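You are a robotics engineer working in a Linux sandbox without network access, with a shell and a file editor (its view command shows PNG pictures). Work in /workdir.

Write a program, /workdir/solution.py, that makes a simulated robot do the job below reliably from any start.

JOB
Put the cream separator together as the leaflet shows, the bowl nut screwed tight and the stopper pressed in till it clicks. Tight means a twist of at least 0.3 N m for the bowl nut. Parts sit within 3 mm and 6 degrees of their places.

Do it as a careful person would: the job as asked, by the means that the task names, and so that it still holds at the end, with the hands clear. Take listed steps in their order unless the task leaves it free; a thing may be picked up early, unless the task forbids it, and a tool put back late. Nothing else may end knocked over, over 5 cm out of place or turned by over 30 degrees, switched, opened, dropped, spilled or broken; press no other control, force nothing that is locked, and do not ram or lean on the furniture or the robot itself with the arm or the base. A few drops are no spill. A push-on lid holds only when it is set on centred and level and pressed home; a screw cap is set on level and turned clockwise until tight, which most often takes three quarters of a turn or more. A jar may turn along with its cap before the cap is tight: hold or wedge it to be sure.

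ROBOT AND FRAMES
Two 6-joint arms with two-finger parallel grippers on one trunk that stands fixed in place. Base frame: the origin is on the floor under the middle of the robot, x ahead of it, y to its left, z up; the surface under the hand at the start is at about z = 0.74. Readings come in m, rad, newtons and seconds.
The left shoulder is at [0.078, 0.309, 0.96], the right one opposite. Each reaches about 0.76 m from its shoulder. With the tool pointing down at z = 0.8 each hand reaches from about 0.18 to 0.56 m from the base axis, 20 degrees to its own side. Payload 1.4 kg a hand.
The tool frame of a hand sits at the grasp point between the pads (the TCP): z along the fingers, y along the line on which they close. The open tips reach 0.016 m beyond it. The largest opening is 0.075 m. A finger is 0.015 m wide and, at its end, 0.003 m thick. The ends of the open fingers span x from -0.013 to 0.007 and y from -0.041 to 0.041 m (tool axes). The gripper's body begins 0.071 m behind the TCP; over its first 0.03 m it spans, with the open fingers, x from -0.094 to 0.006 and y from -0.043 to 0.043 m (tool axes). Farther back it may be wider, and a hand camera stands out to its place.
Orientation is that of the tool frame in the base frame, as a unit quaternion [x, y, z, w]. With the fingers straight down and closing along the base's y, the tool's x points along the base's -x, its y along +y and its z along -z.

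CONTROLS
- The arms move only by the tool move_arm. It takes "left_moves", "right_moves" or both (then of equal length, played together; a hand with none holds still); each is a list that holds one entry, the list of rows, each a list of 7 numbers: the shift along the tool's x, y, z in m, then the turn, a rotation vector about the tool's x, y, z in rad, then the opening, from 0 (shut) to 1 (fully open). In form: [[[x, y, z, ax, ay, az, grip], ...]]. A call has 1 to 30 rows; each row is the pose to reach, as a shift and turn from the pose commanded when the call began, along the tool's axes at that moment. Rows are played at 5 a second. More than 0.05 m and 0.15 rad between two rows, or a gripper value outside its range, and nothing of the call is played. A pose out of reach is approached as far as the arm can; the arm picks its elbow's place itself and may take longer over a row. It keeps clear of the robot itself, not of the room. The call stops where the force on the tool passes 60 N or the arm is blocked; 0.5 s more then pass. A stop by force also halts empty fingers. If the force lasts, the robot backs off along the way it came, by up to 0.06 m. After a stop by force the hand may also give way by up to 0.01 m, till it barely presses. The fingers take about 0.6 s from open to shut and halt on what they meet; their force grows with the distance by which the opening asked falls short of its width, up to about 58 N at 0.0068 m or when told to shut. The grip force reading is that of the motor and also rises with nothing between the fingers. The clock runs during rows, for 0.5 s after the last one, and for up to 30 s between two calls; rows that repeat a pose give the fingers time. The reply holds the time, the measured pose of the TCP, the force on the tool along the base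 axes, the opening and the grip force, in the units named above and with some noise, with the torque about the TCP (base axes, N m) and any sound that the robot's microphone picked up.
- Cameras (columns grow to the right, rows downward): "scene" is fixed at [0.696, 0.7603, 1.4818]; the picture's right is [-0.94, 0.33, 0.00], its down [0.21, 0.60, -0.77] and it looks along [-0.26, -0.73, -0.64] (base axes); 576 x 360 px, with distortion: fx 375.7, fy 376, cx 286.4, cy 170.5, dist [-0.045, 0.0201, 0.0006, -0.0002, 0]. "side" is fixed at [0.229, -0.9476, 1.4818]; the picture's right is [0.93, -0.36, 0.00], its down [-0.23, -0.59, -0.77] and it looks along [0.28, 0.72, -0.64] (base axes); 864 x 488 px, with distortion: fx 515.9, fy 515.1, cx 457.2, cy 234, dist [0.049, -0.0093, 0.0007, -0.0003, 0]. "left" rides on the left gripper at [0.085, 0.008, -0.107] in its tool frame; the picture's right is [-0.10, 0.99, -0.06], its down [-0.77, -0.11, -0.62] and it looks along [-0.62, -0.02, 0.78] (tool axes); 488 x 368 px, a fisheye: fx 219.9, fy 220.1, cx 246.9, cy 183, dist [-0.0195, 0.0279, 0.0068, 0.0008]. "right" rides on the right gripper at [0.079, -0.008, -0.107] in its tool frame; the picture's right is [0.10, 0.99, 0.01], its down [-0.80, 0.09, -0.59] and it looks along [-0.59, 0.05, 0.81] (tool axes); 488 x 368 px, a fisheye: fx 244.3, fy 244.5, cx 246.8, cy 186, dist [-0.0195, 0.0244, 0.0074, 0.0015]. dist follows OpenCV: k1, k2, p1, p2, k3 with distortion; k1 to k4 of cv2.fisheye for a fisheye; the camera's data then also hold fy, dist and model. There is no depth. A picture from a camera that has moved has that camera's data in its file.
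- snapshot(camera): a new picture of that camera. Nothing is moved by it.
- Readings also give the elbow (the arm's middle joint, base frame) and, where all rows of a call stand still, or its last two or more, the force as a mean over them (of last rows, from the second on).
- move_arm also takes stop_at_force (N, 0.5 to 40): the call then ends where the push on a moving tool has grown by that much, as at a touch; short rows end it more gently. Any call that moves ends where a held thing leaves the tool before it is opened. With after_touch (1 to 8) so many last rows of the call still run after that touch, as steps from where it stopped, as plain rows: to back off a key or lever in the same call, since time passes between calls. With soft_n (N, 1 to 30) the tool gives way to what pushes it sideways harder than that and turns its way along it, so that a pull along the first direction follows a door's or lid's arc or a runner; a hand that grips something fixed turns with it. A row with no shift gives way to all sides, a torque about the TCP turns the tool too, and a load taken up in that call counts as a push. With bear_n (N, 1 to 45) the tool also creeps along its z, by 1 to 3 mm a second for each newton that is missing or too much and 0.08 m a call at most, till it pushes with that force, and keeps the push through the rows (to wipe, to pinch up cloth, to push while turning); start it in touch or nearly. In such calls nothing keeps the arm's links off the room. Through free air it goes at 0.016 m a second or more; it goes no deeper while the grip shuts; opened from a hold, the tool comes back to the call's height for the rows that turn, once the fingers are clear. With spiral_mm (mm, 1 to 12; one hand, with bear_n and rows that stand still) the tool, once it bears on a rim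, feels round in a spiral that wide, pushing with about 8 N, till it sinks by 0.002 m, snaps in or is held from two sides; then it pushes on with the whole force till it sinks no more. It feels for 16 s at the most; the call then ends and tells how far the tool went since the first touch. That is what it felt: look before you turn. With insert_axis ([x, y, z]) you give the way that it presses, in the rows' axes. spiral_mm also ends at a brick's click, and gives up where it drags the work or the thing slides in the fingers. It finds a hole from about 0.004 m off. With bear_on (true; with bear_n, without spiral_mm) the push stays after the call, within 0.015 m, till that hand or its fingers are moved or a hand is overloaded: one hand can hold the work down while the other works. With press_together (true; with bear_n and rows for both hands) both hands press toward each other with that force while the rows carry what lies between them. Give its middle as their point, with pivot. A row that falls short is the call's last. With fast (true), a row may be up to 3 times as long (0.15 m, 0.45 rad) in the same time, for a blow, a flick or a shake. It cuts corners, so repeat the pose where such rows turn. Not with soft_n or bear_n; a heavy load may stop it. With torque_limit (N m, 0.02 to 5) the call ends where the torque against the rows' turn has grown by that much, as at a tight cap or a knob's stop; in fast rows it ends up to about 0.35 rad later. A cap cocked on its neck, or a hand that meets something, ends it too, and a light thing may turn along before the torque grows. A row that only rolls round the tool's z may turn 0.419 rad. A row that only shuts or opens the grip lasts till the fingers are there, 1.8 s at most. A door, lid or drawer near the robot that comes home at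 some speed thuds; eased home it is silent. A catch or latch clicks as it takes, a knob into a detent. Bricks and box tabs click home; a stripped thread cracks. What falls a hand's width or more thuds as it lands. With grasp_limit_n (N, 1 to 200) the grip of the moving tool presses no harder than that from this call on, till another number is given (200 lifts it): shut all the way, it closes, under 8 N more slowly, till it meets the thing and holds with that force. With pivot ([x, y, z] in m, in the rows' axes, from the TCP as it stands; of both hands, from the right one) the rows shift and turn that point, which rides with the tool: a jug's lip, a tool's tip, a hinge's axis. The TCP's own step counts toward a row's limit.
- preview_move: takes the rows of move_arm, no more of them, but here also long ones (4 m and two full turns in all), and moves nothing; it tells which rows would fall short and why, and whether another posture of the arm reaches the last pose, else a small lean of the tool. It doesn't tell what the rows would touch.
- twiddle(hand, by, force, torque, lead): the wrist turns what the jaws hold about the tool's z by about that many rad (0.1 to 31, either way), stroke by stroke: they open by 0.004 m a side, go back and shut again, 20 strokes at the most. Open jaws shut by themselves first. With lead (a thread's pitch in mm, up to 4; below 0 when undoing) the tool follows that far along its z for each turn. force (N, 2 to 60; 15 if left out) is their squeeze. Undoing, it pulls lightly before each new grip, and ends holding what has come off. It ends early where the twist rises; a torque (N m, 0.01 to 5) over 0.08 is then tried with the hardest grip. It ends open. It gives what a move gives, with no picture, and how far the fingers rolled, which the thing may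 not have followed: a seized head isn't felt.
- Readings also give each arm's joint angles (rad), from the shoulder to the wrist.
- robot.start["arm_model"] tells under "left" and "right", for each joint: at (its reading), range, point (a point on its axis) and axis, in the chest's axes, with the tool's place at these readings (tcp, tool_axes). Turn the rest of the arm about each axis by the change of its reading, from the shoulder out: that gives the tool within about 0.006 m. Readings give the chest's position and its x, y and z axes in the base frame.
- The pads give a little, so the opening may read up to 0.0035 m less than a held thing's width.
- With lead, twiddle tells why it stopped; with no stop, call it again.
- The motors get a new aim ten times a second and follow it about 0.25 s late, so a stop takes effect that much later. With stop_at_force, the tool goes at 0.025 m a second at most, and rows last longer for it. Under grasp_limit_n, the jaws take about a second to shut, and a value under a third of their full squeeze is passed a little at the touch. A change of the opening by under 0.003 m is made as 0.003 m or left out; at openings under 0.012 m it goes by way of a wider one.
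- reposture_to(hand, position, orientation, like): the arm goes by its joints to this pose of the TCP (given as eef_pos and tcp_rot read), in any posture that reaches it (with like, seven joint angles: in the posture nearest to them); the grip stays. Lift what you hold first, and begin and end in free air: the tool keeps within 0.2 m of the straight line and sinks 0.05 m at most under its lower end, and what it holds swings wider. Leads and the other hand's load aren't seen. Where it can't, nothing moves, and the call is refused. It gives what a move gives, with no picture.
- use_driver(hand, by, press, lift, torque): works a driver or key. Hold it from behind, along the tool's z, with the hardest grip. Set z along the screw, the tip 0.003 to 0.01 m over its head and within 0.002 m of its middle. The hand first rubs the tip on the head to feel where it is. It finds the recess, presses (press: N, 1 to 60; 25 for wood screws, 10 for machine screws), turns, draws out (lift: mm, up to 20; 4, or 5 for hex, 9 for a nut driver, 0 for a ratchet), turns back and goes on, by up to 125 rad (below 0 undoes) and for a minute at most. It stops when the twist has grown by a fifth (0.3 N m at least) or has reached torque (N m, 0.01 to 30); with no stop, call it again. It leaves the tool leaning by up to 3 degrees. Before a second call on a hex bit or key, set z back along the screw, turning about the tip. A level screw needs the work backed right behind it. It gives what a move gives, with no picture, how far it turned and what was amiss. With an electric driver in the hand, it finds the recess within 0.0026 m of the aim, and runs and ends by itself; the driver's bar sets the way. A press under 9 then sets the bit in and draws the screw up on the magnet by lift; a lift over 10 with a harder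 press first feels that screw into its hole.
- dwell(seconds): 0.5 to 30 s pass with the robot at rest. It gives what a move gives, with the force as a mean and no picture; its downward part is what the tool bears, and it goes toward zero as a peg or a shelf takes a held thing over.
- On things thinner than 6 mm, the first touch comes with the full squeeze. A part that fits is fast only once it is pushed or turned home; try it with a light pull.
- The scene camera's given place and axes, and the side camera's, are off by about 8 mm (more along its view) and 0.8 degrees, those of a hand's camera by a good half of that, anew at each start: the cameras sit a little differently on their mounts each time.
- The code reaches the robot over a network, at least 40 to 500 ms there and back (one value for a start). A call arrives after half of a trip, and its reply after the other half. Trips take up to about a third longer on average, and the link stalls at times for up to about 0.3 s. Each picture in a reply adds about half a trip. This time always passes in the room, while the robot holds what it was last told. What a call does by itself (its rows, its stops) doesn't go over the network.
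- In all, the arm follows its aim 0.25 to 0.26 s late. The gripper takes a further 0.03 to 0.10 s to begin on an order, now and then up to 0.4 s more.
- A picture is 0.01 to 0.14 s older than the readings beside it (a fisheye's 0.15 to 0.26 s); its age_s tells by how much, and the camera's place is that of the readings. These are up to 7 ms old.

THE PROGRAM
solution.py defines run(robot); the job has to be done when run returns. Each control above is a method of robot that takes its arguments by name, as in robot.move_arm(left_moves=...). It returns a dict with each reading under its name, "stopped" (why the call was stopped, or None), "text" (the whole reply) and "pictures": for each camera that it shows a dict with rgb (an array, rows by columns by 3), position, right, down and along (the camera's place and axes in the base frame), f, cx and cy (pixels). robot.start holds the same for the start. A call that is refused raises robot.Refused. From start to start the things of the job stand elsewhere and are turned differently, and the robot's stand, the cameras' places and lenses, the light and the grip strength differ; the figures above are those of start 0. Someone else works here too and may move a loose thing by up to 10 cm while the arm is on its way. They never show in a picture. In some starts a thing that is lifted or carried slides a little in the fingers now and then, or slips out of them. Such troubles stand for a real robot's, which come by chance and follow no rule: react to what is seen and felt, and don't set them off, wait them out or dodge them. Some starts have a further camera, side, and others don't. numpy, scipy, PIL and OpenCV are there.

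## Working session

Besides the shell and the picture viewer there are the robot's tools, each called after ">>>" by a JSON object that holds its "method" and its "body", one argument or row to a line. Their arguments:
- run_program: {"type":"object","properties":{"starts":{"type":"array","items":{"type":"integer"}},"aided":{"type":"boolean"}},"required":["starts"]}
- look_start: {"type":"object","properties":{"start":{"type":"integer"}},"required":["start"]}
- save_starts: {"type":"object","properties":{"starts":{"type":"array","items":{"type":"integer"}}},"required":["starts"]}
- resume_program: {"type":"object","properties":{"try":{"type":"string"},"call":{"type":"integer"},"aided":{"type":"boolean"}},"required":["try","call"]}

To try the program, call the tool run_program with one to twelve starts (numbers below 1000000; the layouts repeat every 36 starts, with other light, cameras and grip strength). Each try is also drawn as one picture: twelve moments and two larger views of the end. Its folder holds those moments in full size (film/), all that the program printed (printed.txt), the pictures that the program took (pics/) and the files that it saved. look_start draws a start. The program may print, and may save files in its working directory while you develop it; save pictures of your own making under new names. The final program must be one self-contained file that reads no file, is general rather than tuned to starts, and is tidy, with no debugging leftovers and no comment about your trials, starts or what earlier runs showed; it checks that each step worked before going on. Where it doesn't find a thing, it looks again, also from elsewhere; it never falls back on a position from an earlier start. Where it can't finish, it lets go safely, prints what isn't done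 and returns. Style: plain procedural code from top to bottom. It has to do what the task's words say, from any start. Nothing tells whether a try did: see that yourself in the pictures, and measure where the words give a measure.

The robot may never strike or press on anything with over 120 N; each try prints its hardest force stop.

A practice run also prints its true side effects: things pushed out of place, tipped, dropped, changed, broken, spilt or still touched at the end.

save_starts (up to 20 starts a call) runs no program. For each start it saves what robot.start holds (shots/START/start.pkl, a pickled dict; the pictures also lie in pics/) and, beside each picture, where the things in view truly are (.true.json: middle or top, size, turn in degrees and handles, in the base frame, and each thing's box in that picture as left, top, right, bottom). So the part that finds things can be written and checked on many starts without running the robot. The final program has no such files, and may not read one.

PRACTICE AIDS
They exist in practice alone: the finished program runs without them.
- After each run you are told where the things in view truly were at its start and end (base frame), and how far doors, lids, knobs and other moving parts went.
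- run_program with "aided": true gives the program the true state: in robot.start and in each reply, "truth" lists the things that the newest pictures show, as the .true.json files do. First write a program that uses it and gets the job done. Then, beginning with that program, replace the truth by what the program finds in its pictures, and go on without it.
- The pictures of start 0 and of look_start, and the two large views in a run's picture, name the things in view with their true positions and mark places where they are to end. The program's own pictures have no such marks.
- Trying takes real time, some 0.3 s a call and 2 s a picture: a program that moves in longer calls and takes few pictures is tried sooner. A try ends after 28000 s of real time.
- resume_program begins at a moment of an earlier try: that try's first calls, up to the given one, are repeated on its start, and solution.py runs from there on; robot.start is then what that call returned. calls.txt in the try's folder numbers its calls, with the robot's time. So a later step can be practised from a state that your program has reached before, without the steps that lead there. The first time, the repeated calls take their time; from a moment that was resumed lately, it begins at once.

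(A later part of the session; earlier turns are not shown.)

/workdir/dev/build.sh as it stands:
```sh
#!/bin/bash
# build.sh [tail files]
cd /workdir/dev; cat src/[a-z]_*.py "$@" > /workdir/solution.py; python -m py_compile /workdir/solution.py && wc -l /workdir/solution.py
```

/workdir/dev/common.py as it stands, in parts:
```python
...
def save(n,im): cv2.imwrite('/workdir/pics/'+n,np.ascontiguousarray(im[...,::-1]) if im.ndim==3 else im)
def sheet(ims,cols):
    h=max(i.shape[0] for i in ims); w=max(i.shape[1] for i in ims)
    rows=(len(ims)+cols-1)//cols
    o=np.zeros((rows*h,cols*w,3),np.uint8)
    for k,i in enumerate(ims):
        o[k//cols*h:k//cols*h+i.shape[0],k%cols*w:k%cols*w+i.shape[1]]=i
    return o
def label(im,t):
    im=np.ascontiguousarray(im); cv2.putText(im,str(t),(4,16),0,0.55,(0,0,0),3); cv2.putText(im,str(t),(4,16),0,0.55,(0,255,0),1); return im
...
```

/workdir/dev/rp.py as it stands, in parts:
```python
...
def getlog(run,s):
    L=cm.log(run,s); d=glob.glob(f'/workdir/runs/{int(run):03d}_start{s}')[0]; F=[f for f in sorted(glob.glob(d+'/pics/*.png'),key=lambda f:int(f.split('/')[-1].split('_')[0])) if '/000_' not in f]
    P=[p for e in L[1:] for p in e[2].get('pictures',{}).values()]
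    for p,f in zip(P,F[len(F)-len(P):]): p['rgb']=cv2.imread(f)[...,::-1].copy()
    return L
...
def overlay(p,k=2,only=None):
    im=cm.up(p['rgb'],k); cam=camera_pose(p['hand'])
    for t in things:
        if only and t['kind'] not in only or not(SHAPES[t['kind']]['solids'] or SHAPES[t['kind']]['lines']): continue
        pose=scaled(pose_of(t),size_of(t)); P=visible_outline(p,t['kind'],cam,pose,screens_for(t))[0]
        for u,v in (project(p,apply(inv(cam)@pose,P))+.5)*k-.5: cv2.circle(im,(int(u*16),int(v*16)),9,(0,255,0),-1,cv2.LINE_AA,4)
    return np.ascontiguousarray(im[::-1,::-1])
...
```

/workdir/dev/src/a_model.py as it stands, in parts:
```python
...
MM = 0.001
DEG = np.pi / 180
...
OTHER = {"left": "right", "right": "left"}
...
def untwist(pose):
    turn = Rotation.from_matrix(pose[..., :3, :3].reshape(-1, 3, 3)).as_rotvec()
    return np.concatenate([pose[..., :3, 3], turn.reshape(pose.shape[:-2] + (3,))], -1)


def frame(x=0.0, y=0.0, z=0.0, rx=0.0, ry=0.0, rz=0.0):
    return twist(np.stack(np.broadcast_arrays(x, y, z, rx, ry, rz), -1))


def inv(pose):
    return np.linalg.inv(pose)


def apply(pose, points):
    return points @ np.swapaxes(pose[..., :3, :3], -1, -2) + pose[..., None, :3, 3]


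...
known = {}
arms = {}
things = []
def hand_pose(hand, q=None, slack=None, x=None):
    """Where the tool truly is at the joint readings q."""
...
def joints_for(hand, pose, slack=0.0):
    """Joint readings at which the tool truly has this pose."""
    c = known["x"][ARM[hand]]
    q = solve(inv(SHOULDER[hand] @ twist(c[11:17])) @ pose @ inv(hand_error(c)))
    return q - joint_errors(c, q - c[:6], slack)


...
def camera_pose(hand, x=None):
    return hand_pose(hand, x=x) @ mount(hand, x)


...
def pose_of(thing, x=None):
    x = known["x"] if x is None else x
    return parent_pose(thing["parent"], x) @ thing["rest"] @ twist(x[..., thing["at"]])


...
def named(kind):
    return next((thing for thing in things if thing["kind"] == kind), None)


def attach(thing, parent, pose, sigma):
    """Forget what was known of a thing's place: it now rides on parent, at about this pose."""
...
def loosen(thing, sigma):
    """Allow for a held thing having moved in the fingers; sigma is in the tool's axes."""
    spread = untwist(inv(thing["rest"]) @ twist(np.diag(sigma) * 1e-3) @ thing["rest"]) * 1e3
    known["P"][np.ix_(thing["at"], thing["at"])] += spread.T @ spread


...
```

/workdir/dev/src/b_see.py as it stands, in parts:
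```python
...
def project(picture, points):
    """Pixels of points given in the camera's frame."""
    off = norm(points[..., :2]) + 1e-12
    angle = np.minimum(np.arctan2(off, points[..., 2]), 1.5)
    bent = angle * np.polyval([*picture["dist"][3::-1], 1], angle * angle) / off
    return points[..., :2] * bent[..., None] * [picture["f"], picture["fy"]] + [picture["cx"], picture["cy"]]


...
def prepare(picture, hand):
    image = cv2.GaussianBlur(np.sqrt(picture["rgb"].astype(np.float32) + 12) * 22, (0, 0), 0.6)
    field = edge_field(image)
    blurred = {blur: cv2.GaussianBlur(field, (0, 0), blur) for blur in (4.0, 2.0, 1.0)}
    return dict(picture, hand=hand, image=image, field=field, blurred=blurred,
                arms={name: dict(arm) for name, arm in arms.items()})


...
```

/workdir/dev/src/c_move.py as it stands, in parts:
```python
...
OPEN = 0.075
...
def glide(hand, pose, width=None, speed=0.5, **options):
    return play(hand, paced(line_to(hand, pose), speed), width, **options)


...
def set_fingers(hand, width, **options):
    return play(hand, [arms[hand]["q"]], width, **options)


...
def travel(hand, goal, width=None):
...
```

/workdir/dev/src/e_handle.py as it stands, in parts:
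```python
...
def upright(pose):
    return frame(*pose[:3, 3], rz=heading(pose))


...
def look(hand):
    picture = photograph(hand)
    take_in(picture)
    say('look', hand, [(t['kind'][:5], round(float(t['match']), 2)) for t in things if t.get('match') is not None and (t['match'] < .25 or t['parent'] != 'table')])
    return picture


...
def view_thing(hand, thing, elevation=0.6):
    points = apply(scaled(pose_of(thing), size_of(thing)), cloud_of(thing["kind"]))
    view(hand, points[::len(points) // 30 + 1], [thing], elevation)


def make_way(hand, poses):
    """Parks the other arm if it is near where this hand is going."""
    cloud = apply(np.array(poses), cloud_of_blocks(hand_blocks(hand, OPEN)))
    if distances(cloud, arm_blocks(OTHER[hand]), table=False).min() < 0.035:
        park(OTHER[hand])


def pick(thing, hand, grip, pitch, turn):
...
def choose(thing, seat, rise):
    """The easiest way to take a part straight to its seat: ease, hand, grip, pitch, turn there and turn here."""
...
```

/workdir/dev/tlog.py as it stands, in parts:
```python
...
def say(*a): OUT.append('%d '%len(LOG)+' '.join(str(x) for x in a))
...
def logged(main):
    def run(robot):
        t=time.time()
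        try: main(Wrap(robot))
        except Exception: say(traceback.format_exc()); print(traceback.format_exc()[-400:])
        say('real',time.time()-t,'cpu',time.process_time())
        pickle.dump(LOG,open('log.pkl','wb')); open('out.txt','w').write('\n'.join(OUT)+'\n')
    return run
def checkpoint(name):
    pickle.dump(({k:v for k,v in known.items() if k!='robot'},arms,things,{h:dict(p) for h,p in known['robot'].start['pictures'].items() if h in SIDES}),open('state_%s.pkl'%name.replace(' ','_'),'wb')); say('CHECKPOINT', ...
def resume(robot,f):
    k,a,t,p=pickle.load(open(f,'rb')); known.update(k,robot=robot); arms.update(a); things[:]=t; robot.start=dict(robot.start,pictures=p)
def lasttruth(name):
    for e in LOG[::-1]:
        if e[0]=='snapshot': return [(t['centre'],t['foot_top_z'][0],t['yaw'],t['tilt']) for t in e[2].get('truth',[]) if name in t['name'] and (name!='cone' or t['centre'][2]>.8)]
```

>>> {"method": "run_program", "body": {
  "starts": [3],
  "aided": true
}}

```text
start 3: the program ran to its end; ended at 126 s after 70 calls; force stops 0; side effects: sep foot is still touched; picture: runs/009_start3/film.png
truly, at the start (base frame, m): bowl spindle middle [0.357, -0.136, 0.783], turned 57.0 degrees; cone disc middle [0.302, 0.41, 0.784], turned -96.0 degrees; cone disc middle [0.293, 0.327, 0.784], turned -96.0 degrees; cone disc middle [0.285, 0.244, 0.784], turned -96.0 degrees; cone disc middle [0.276, 0.16, 0.784], turned -96.0 degrees; cone disc middle [0.39, 0.401, 0.784], turned -96.0 degrees; cone disc middle [0.381, 0.318, 0.784], turned -96.0 degrees; brass top disc middle [0.372, 0.234, 0.79], turned -96.0 degrees; bowl hood middle [0.385, -0.218, 0.775], turned 140.0 degrees; white milk spout middle [0.237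, -0.363, 0.773], turned -70.0 degrees; yellow cream spout middle [0.559, 0.357, 0.763], turned 38.0 degrees; float chamber middle [0.537, 0.12, 0.772], turned 63.0 degrees; blue float middle [0.554, 0.004, 0.76], turned -130.0 degrees; milk hopper middle [0.563, -0.259, 0.79], turned -175.0 degrees; bowl nut middle [0.234, -0.158, 0.754], turned 88.0 degrees; black stopper middle [0.363, 0.151, 0.816], turned -96.0 degrees
truly, at the end (base frame, m): bowl spindle middle [0.424, -0.005, 0.893], turned 74.0 degrees; cone disc middle [0.302, 0.41, 0.784], turned -96.0 degrees; cone disc middle [0.293, 0.327, 0.784], turned -96.0 degrees; cone disc middle [0.285, 0.244, 0.784], turned -96.0 degrees; cone disc middle [0.276, 0.16, 0.784], turned -96.0 degrees; cone disc middle [0.39, 0.401, 0.784], turned -96.0 degrees; cone disc middle [0.381, 0.318, 0.784], turned -96.0 degrees; brass top disc middle [0.372, 0.234, 0.79], turned -96.0 degrees; bowl hood middle [0.385, -0.218, 0.775], turned 140.0 degrees; white milk spout middle [0.237, -0.363, 0.773], turned -70.0 degrees; yellow cream spout middle [0.559, 0.357, 0.763], turned 38.0 degrees; float chamber middle [0.537, 0.12, 0.772], turned 63.0 degrees; blue float middle [0.554, 0.004, 0.76], turned -130.0 degrees; milk hopper middle [0.563, -0.259, 0.79], turned -175.0 degrees; bowl nut middle [0.234, -0.158, 0.754], turned 88.0 degrees; black stopper middle [0.363, 0.151, 0.816], turned -96.0 degrees
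```

```bash
cd /workdir; cut -c1-250 runs/009_start3/out.txt | tail -n +14
```

```text
35 CHECKPOINT survey call 34
35 0.9923823515051554 right (0, 36, 17.6, 24) 0.2617993877991494 0.5235987755982988 0.39269908169872425
37 look right []
37 pick spindle right (0, 36, 17.6, 24) 15 0.6259974124149413 [ 4.7597 -1.1654 -1.8335  3.5686  3.9609  5.2008]
40 look right []
40  down 0.6175938362429891 [-0.709   0.7259 -3.2869  1.718  -5.5151 -1.5886]
42  settled [ 0.0645  0.5476  0.1314 -5.841   0.6683  4.1467]
43  shut 0.0179 58.1 18.63401925411463
45 look right [('spind', 0.6)]
45  lifted 0.6011938236904067 [-0.8398 -0.1791  0.5432  4.2863  0.5437  0.4813] 0.0179
45 [([0.355, -0.137, 0.833], 0.797, 57.0, 0)] [ 0.3481 -0.1378  0.7969]
48 look left [('spind', 0.5)]
49 look left [('spind', 0.5)]
51 [  6.6   5.2  42.4  24.4 -26.3   2.6]
52 look right [('spind', 0.6)]
52 [  7.8   5.5  43.5  25.2 -26.3   0.6]
54 look left [('spind', 0.58)]
54 [  7.9   5.6  43.4  24.5 -26.9   0.9]
55 [-0.5 -0.5 16.2 -8.   4.3 -1.7]
56 look right [('spind', 0.65)]
57 look left [('spind', 0.61)]
57 [-0.5 -0.3 16.4 -6.1  3.1 -0.4] [([0.423, -0.005, 0.9], 0.863, 74.0, 1)]
57 CHECKPOINT above call 56
58 [ 0.1 -0.7 15.1 -3.   3.   0.6] [1.0, 1.2, -2.2] [0.0, 0.01, 0.04] None
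59 [ 0.3  1.2 13.4  3.7  1.4  0.9] [7.7, 6.3, 0.3] [-0.08, 0.0, 0.07] None
60 [-0.  -0.4  9.6  1.1 -1.8 -1.7] [-5.4, -5.4, -3.1] [0.0, -0.06, 0.04] None
61 [ 0.  -0.2  9.5 -1.   1.   5.1] [-0.7, -0.7, 0.6] [0.04, -0.01, 0.01] None
62 [-0.  -0.1  9.7  2.  -8.3 -1.7] [1.0, 0.2, 1.7] [-0.01, 0.02, 0.03] None
63 [-0.3  0.   9.5  0.6  0.7 -2.9] [-1.6, -0.3, -1.1] [-0.01, -0.03, -0.01] None
64 [-0.3 -0.1  9.3  0.6  0.7 -3.4] [-1.0, -0.3, 1.6] [-0.02, 0.06, 0.03] None
65 [-0.3  0.2  9.1  3.4  1.7  8.2] [-1.7, -0.1, 3.0] [-0.02, -0.01, -0.03] None
66 [-0.1 -0.2  9.   1.7 -3.8  0.5] [1.1, 0.3, 3.9] [-0.09, 0.14, 0.03] None
67 [-0.4  0.2  8.7  0.8 -2.   3. ] [-4.9, -5.2, 2.7] [-0.06, 0.02, -0.03] None
68 [-0.5  0.1  8.5  2.2  1.7 -2.7] [-2.4, -1.5, 3.5] [-0.06, 0.01, 0.04] None
69 [-0.  -0.4  8.5  0.2  0.3 -0.2] [-1.9, -1.6, 4.7] [-0.01, 0.05, 0.02] None
70 look right [('spind', 0.65)]
71 look left [('spind', 0.55)]
71 [ 0.2 -0.3  9.3  2.4 -0.2 -1.4] [([0.424, -0.005, 0.893], 0.857, 74.0, 1)]
71 clock: 125.4
left_eef_pos: [0.3276, 0.0848, 1.0134]
left_tcp_rot: [0.265, 0.895, -0.118, 0.338]
left_contact_force: [1.2, -0.8, 0.8]
left_torque: [-0.03, 0.02, -0.06]
left_grip_width: 0.0749
left_finger_force: 0.1
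left_joint angles: [0.686, -0.216, 0.0, 2.012, 0.614, 1.613, 0.094]
left_elbow: [0.0319, 0.323, 1.218]
right_eef_pos: [0.4189, 0.0029, 0.9147]
right_tcp_rot: [-0.364, 0.919, 0.064, 0.136]
right_contact_force: [-1.9, -1.6, 4.7]
right_torque: [-0.01, 0.05, 0.02]
right_grip_width: 0.0179
right_finger_force: 57.9
right_joint angles: [0.693, 0.691, 0.0, 1.143, 1.005, 1.534, -0.054]
right_elbow: [0.205, -0.18, 1.1629]
right joints allow a turn about the tool's z of: [2.094, -0.873]
chest position: [0.0, 0.0002, 0.96]
chest axes: [[1.0, 0.0, 0.0001], [0.0, 1.0, 0.0], [-0.0001, 0.0, 1.0]]
71 real 125.65636444091797 cpu 39.141995405
```

```bash
cd /workdir/dev; cat >> rp.py <<'E'
def at(L,i):
    """state after processing snapshot i"""
    x,a,t=L[min(i+1,len(L)-1)][3]; known['x']=x; arms.update(L[i][3][1]); things[:]=t
    h=L[i][1]['camera']; return prepare(L[i][2]['pictures'][h],h)
def crop(p,P,r=60,k=4,over=True,gain=1):
    u,v=project(p,apply(inv(camera_pose(p['hand'])),np.array([P])))[0]; im=overlay(p,k)[::-1,::-1] if over else cm.up(p['rgb'],k)
    im=cv2.getRectSubPix(np.ascontiguousarray(im),(2*r*k,2*r*k),(u*k,v*k))[::-1,::-1]
    return (255*(im/255.)**(1/gain)).astype(np.uint8)
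E
python -c "
exec(open('rp.py').read())
L=getlog(9,3); ims=[]
for i in (44,47,48,55,56,70):
    p=at(L,i); ims.append(cm.label(crop(p,pose_of(named('spindle'))[:3,3],70,4,i not in(47,48),1.4),i))
cm.save('a.png',cm.sheet(ims,3))
"
```

```text
(no output)
```

View /workdir/pics/a.png

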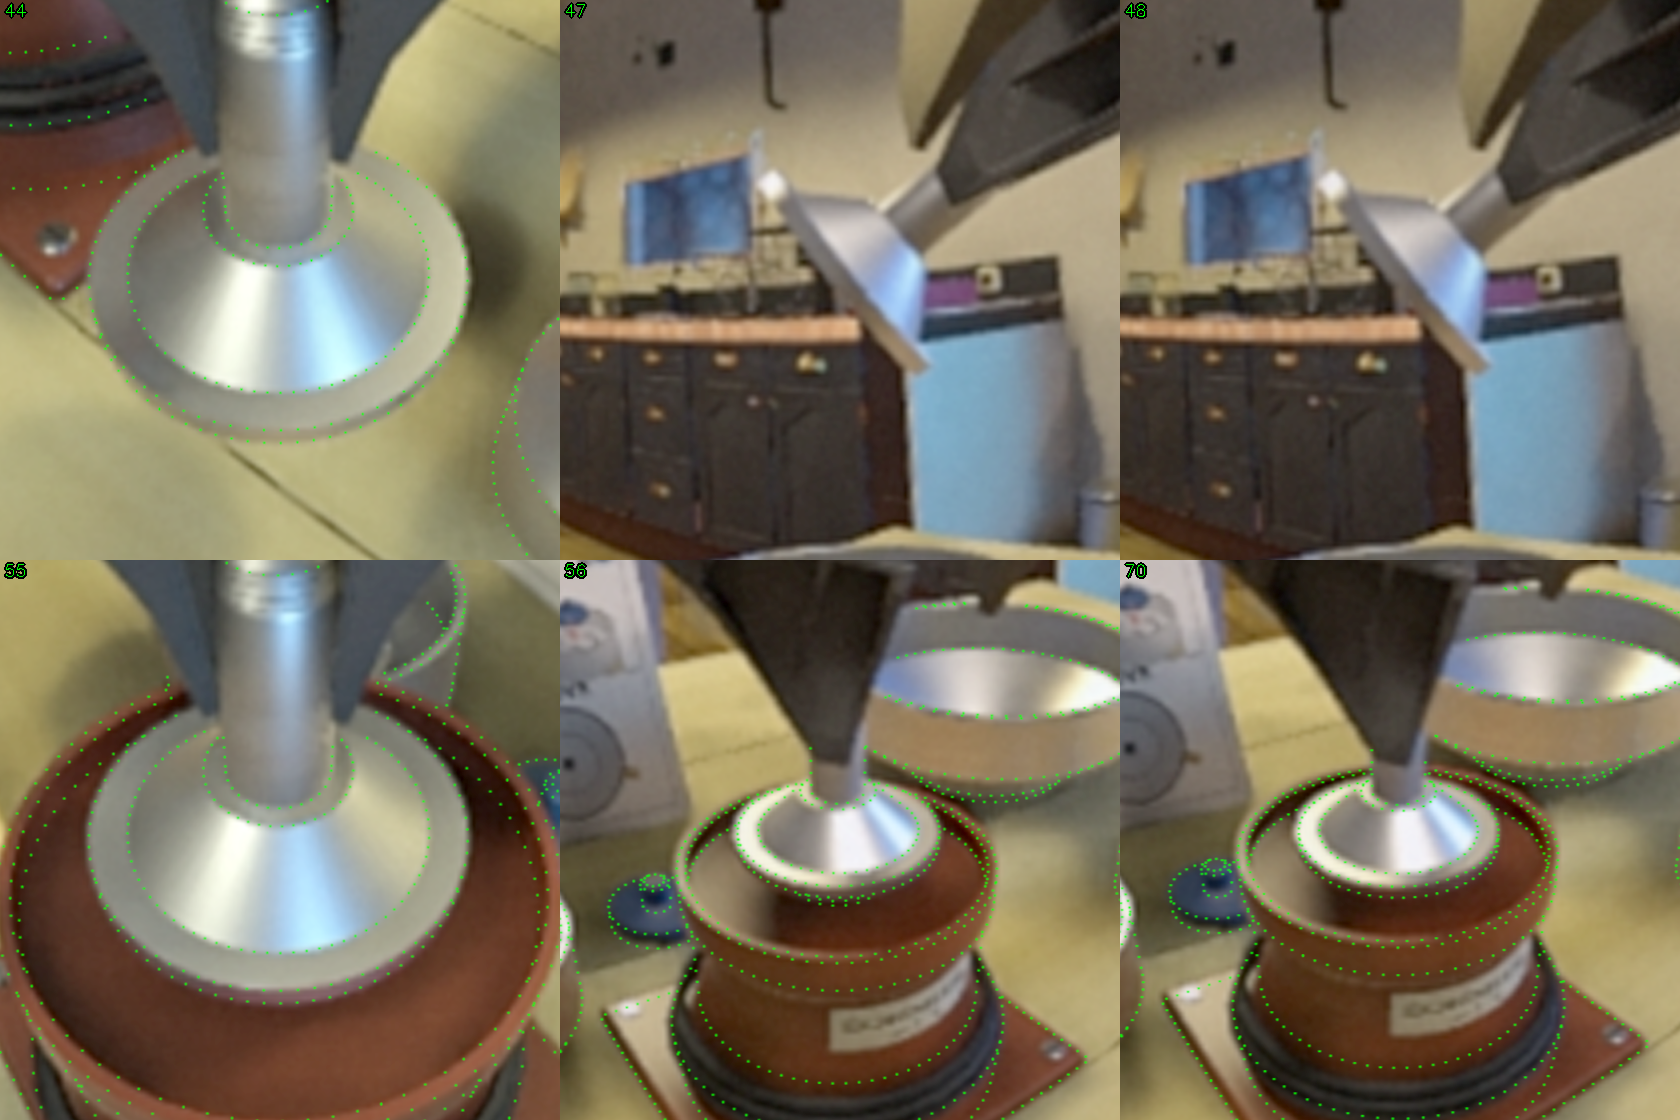

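```bash
cd /workdir/dev; cat > x7.py <<'E'
def main(robot):
    resume(robot,'/workdir/runs/009_start3/state_above.pkl'); h,o='right','left'; spin=0.3927
    t=named('spindle'); s=known['x'][0]; seat=lambda:upright(pose_of(named('base')))@frame(z=97*MM*known['x'][0])
    tool=lambda z,a=0:seat()@frame(z=z,rz=spin+a)@inv(pose_of(t))@hand_pose(h)
    off=lambda:(untwist(inv(seat())@pose_of(t)@frame(rz=-spin))*1e3).round(1)
    rep=lambda r:say(off(),r[h+'_contact_force'],r[h+'_torque'],r['stopped'],[l for l in r['text'].split('\n') if not l.startswith(('left','right','chest','clock'))])
    rep(glide(h,tool(.012))); rep(glide(h,tool(.003),speed=.2))
    for a in (-10,-25,-40,-55,-70,-85,-95):
        rep(glide(h,tool(off()[2]*MM,a*DEG),speed=.5))
        if off()[2]<7: break
    look(h); say(lasttruth('spindle')); a=off()[5]*MM
    for i in range(6): rep(glide(h,tool(off()[2]*MM-.005,a),hold=3))
    look(h); look(o); say(off(),lasttruth('spindle'))
    for i in range(5): rep(glide(h,tool(off()[2]*MM+.005,a),hold=3))
    set_fingers(h,.04); attach(t,'base',pose_of(t),[.001]*3+[.02]*3); rep(glide(h,frame(z=.06)@hand_pose(h))); look(h); look(o); say(off(),lasttruth('spindle')); checkpoint('spindle')
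    for k in range(2):
        t=[x for x in things if x['kind']=='disc' and x['parent']=='table'][0]; seat=lambda:upright(pose_of(named('spindle')))@frame(z=(5+2.3*k)*MM*s)
        e,h,g,p,turn,spin=choose(t,seat()@frame(z=.01),0.07); say(e,h,g,p,turn,spin); o=OTHER[h]
        pick(t,h,g,p,turn); say(lasttruth('cone'),pose_of(t)[:3,3])
        make_way(h,[tool(.08),tool(.01)]); travel(h,joints_for(h,tool(.08))); say(off()); loosen(t,[.001,.0003,.001,.01,.03,.01]); look(h); say(off())
        view_thing(o,t); glide(h,tool(.066)); look(o); say(off()); look(h); say(off(),lasttruth('cone'))
        for z in(.06,.055,.05,.045,.03,.012): rep(glide(h,tool(z),speed=.25))
        look(o); say(off(),lasttruth('cone'))
        set_fingers(h,OPEN); attach(t,'base',seat(),[.001,.001,.002]+[.02]*3); glide(h,frame(z=.08)@hand_pose(h)); look(h); look(o); say(off(),lasttruth('cone')); checkpoint('disc%d'%k)
run=logged(main)
E
./build.sh tlog.py x7.py
```

```text
1189 /workdir/solution.py
```

>>> {"method": "resume_program", "body": {
  "try": "009_start3",
  "call": 56,
  "aided": true
}}

```text
start 3: the program ran to its end; ended at 236 s after 84 calls; force stops 0; side effects: none; picture: runs/010_start3/film.png
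truly, at the start (base frame, m): bowl spindle middle [0.357, -0.136, 0.783], turned 57.0 degrees; cone disc middle [0.302, 0.41, 0.784], turned -96.0 degrees; cone disc middle [0.293, 0.327, 0.784], turned -96.0 degrees; cone disc middle [0.285, 0.244, 0.784], turned -96.0 degrees; cone disc middle [0.276, 0.16, 0.784], turned -96.0 degrees; cone disc middle [0.39, 0.401, 0.784], turned -96.0 degrees; cone disc middle [0.381, 0.318, 0.784], turned -96.0 degrees; brass top disc middle [0.372, 0.234, 0.79], turned -96.0 degrees; bowl hood middle [0.385, -0.218, 0.775], turned 140.0 degrees; white milk spout middle [0.237, -0.363, 0.773], turned -70.0 degrees; yellow cream spout middle [0.559, 0.357, 0.763], turned 38.0 degrees; float chamber middle [0.537, 0.12, 0.772], turned 63.0 degrees; blue float middle [0.554, 0.004, 0.76], turned -130.0 degrees; milk hopper middle [0.563, -0.259, 0.79], turned -175.0 degrees; bowl nut middle [0.234, -0.158, 0.754], turned 88.0 degrees; black stopper middle [0.363, 0.151, 0.816], turned -96.0 degrees
truly, at the end (base frame, m): bowl spindle middle [0.423, -0.006, 0.886], turned -6.0 degrees; cone disc middle [0.302, 0.41, 0.784], turned -96.0 degrees; cone disc middle [0.293, 0.327, 0.784], turned -96.0 degrees; cone disc middle [0.423, -0.006, 0.868], turned -122.0 degrees; cone disc middle [0.423, -0.006, 0.865], turned -117.0 degrees; cone disc middle [0.39, 0.401, 0.784], turned -96.0 degrees; cone disc middle [0.381, 0.318, 0.784], turned -96.0 degrees; brass top disc middle [0.372, 0.234, 0.79], turned -96.0 degrees; bowl hood middle [0.385, -0.218, 0.775], turned 140.0 degrees; white milk spout middle [0.237, -0.363, 0.773], turned -70.0 degrees; yellow cream spout middle [0.559, 0.357, 0.763], turned 38.0 degrees;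 float chamber middle [0.537, 0.12, 0.772], turned 63.0 degrees; blue float middle [0.554, 0.004, 0.76], turned -130.0 degrees; milk hopper middle [0.563, -0.259, 0.79], turned -175.0 degrees; bowl nut middle [0.234, -0.158, 0.754], turned 88.0 degrees; black stopper middle [0.363, 0.151, 0.816], turned -96.0 degrees
```

```bash
cd /workdir; ls runs | tail -2; cut -c1-250 runs/010*/out.txt
```

```text
009_start3
010_start3
2 [ 0.7 -0.7 12.8 -1.7  1.5 -3.1] [1.5, 1.5, 0.2] [-0.01, 0.02, -0.02] None []
3 [-0.3  0.5  9.6  2.3 -6.2  6.6] [1.7, 1.6, 3.5] [-0.03, 0.03, 0.01] None []
4 [  -0.6   -0.2   10.     3.9    2.7 -172.3] [0.3, -0.9, 3.2] [-0.06, 0.04, 0.04] None []
5 [  -0.2   -0.5   10.8    0.5   -1.3 -436.2] [0.8, -1.0, 3.2] [-0.01, 0.03, -0.01] None []
6 [  -0.7   -0.5   10.6   -4.5    2.3 -697.6] [-1.9, -1.5, -0.1] [0.03, -0.02, 0.0] None []
7 [  -0.6   -1.1   10.1   -3.    -0.8 -955.5] [-2.2, -2.5, -0.2] [-0.04, 0.06, 0.04] None []
8 [   -0.8    -0.7     8.9    -6.6     1.3 -1225.8] [1.4, 0.7, 2.0] [-0.02, 0.08, 0.03] None []
9 [   -2.2    -0.8     4.    -14.6     5.5 -1419.1] [0.0, -1.3, 0.1] [0.75, -0.34, 0.74] None []
10 look right [('spind', 0.66)]
10 [([0.423, -0.006, 0.888], 0.851, -7.0, 1)]
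11 [   -0.5    -0.6     3.9     0.1     3.4 -1434.2] [-0.4, -3.4, -0.3] [0.58, -0.2, 0.61] None []
12 [   -0.4    -0.6     1.2     1.8    -0.6 -1432.2] [1.4, -0.4, 4.3] [0.49, -0.15, 0.48] None []
13 [   -1.1    -0.      0.7     0.6     2.5 -1415.4] [-3.1, -3.1, 2.8] [0.29, -0.16, 0.34] None []
14 [   -0.6    -0.4     0.5     0.7    -2.4 -1417.1] [-1.7, -3.1, 3.4] [0.34, -0.07, 0.43] None []
15 [    0.      0.2     0.3    11.3    -2.  -1417.4] [1.7, 2.1, 9.9] [0.03, 0.12, 0.31] None []
16 [    0.1     0.1    -0.      5.9    -2.  -1413.7] [-2.0, -2.2, 6.9] [0.15, -0.03, 0.4] None []
17 look right [('spind', 0.65)]
18 look left [('base', 0.06), ('float', 0.04), ('stopp', 0.01), ('spind', 0.05), ('float', 0.04), ('nut', 0.02)]
18 [    0.5    -0.1     1.      6.1    -3.4 -1413.6] [([0.424, -0.006, 0.886], 0.85, -7.0, 0)]
19 [    0.4    -0.6     1.2    -3.5    -3.5 -1414.8] [-3.9, -5.9, 3.7] [0.46, -0.27, 0.53] None []
20 [    0.6    -0.4     1.7    -6.8    -2.3 -1412.7] [-0.7, -2.0, 4.1] [0.31, -0.12, 0.43] None []
21 [    0.6    -0.5     2.     -6.2    -2.3 -1417.3] [-0.9, -2.3, 3.4] [0.6, -0.28, 0.63] None []
22 [    0.6    -0.4     2.3    -4.5    -1.3 -1415. ] [0.4, -1.5, 1.8] [0.5, -0.36, 0.54] None []
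23 [    0.4    -0.5     2.6    -4.9    -1.4 -1417.5] [-2.9, -5.2, -1.8] [0.65, -0.3, 0.64] None []
25 [   -1.6    -2.      2.8   -12.     -0.6 -1420.7] [-4.0, -8.5, -8.7] [0.45, -1.02, 0.69] None []
26 look right [('spind', 0.64)]
27 look left [('base', 0.06), ('float', 0.04), ('stopp', 0.03), ('spind', 0.06), ('float', 0.07), ('nut', 0.0)]
27 [   -2.      0.4     3.2     3.9    -8.3 -1420.7] [([0.423, -0.006, 0.886], 0.85, -7.0, 0)]
27 CHECKPOINT spindle call 26
27 0.8494313291252885 right (0, -7, 58, 20) 0.6981317007977318 1.0471975511965976 0.7853981633974485
30 look right []
30 pick disc right (0, -7, 58, 20) 40 0.4366041850682277 [-52.3695  23.1264  -9.5958 -22.5301 -98.6991  70.1749]
33 look right [('stopp', 0.09)]
33  down 0.4366031174141672 [-1.3942  0.2055 -2.3245 -1.2823  0.1402 -2.1337]
36  settled [-1.0614  0.1063 -0.1271  1.6321  1.4367  4.8613]
37  shut 0.0597 58.3 61.36393039320843
39 look right [('disc', 0.47), ('disc', 0.21)]
39  lifted 0.47232324176933793 [ -0.2064  -0.0057  -0.5589 -25.7606   7.8678   3.1667] 0.0597
39 [([0.276, 0.158, 0.823], 0.813, -96.0, 2)] [0.2674 0.1601 0.8125]
40 [-1.5 -0.7 83.5  6.5  6.5  3.9]
41 look right [('disc', 0.43), ('spind', 0.61)]
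41 [-3.  -1.3 84.3  8.1 -0.8  4.4]
44 look left [('disc', 0.32), ('spind', 0.6)]
44 [ 0.3 -1.8 65.2 -1.5 -2.3  2.9]
45 look right [('disc', 0.44), ('spind', 0.67)]
45 [ 0.2 -1.8 65.3 -0.7 -2.5  2.7] [([0.421, -0.008, 0.93], 0.92, -116.0, 1)]
46 [-0.1  0.6 59.7 -5.4  3.3 -6.3] [-1.1, 0.2, 0.6] [0.0, 0.04, 0.01] None []
47 [-0.7 -0.  55.6 -1.8 -2.7  5.5] [0.3, -0.4, 0.2] [0.0, 0.05, -0.03] None []
48 [ 0.8 -0.4 49.2  0.9 -2.   1. ] [-1.1, 0.4, 0.5] [-0.01, 0.02, 0.01] None []
49 [-0.9  0.1 46.6  1.1 -1.9 -5. ] [-0.5, -0.4, 0.8] [0.01, 0.03, 0.04] None []
50 [ 0.   0.2 28.8 -2.1  8.6  2.9] [-1.3, -0.1, -0.2] [-0.03, -0.02, -0.03] None []
51 [ 0.3  0.8 12.4  5.5 -1.8  0.3] [0.9, 0.5, 0.9] [0.03, 0.02, 0.0] None []
52 look left [('disc', 0.31), ('spind', 0.61)]
52 [ 0.3  0.8 12.4  6.6 -1.9  0.3] [([0.423, -0.007, 0.878], 0.868, -116.0, 1)]
55 look right [('disc', 0.34), ('spind', 0.68)]
56 look left [('disc', 0.35), ('spind', 0.53)]
56 [   0.5    0.1    1.     5.   -10.1 -785.4] [([0.423, -0.006, 0.865], 0.856, -117.0, 0)]
56 CHECKPOINT disc0 call 55
56 0.9119510811562902 right (0, -7, 58, 20) 0.5235987755982988 1.1780972450961724 0.6544984694978737
59 look right []
59 pick disc right (0, -7, 58, 20) 30 0.5489781914804934 [ -6.297    0.0303  -3.2671  -5.9421 -11.9385   2.7864]
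62 look right []
62  down 0.47831043655947764 [-1.3185  0.7182 -2.5483 -1.2326  3.9537 -2.5683]
65  settled [ 4.1575  0.4286  3.5006  0.7351  3.4312 -5.9079]
66  shut 0.0593 57.8 61.273078282749644
68 look right [('disc', 0.46)]
68  lifted 0.45503828400672225 [-0.0288  0.0617 -0.0036 -5.2104 -3.0775  1.2872] 0.0593
68 [([0.285, 0.243, 0.826], 0.817, -96.0, 0), ([0.423, -0.006, 0.865], 0.856, -117.0, 0)] [0.2762 0.2457 0.8154]
69 [ 0.1 -1.  84.   6.7 10.5 -6.2]
70 look right [('disc', 0.38), ('disc', 0.39), ('spind', 0.7)]
70 [ 0.9 -0.  83.7  5.   2.1 -7.1]
73 look left [('disc', 0.22), ('disc', 0.29), ('spind', 0.68)]
73 [-0.6 -2.9 64.9 -5.3 -4.2  2.9]
74 look right [('disc', 0.38), ('disc', 0.43), ('spind', 0.79)]
74 [-1.6 -2.8 64.8 -4.3 -3.1  4.7] [([0.419, -0.006, 0.932], 0.922, -123.0, 1), ([0.423, -0.006, 0.865], 0.856, -117.0, 0)]
75 [ 0.8  0.1 59.  -3.3 -3.8  3. ] [-1.2, 0.9, 1.1] [-0.01, -0.01, -0.04] None []
76 [-0.8  0.1 54.3 -1.9  4.1  0.4] [0.1, 0.6, 0.4] [-0.02, 0.0, 0.02] None []
77 [-0.1 -0.4 50.1  1.3 -2.3 -1.1] [0.0, 0.2, 0.9] [0.0, 0.02, 0.01] None []
78 [ 0.2  0.8 46.2  1.6  2.4  1.1] [2.8, 2.1, 0.4] [-0.08, 0.02, 0.03] None []
79 [-0.7  0.1 31.   3.8  5.6 -1.3] [0.2, -0.3, 1.1] [0.03, 0.01, 0.05] None []
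80 [-0.1  1.  13.2  6.9 -3.3 -0.7] [0.3, -0.4, 1.2] [-0.02, 0.03, 0.02] None []
81 look left [('disc', 0.24)]
81 [-0.1  0.4 13.2  5.9 -4.2 -0.6] [([0.423, -0.006, 0.881], 0.871, -124.0, 1), ([0.423, -0.006, 0.866], 0.856, -117.0, 1)]
84 look right [('disc', 0.44), ('disc', 0.34), ('spind', 0.65)]
85 look left [('disc', 0.28), ('spind', 0.44)]
85 [   0.6   -0.2    1.6    8.4    2.9 -654.6] [([0.423, -0.006, 0.868], 0.859, -122.0, 0), ([0.423, -0.006, 0.865], 0.856, -117.0, 0)]
85 CHECKPOINT disc1 call 84
85 real 111.82146668434143 cpu 8.981884582
```

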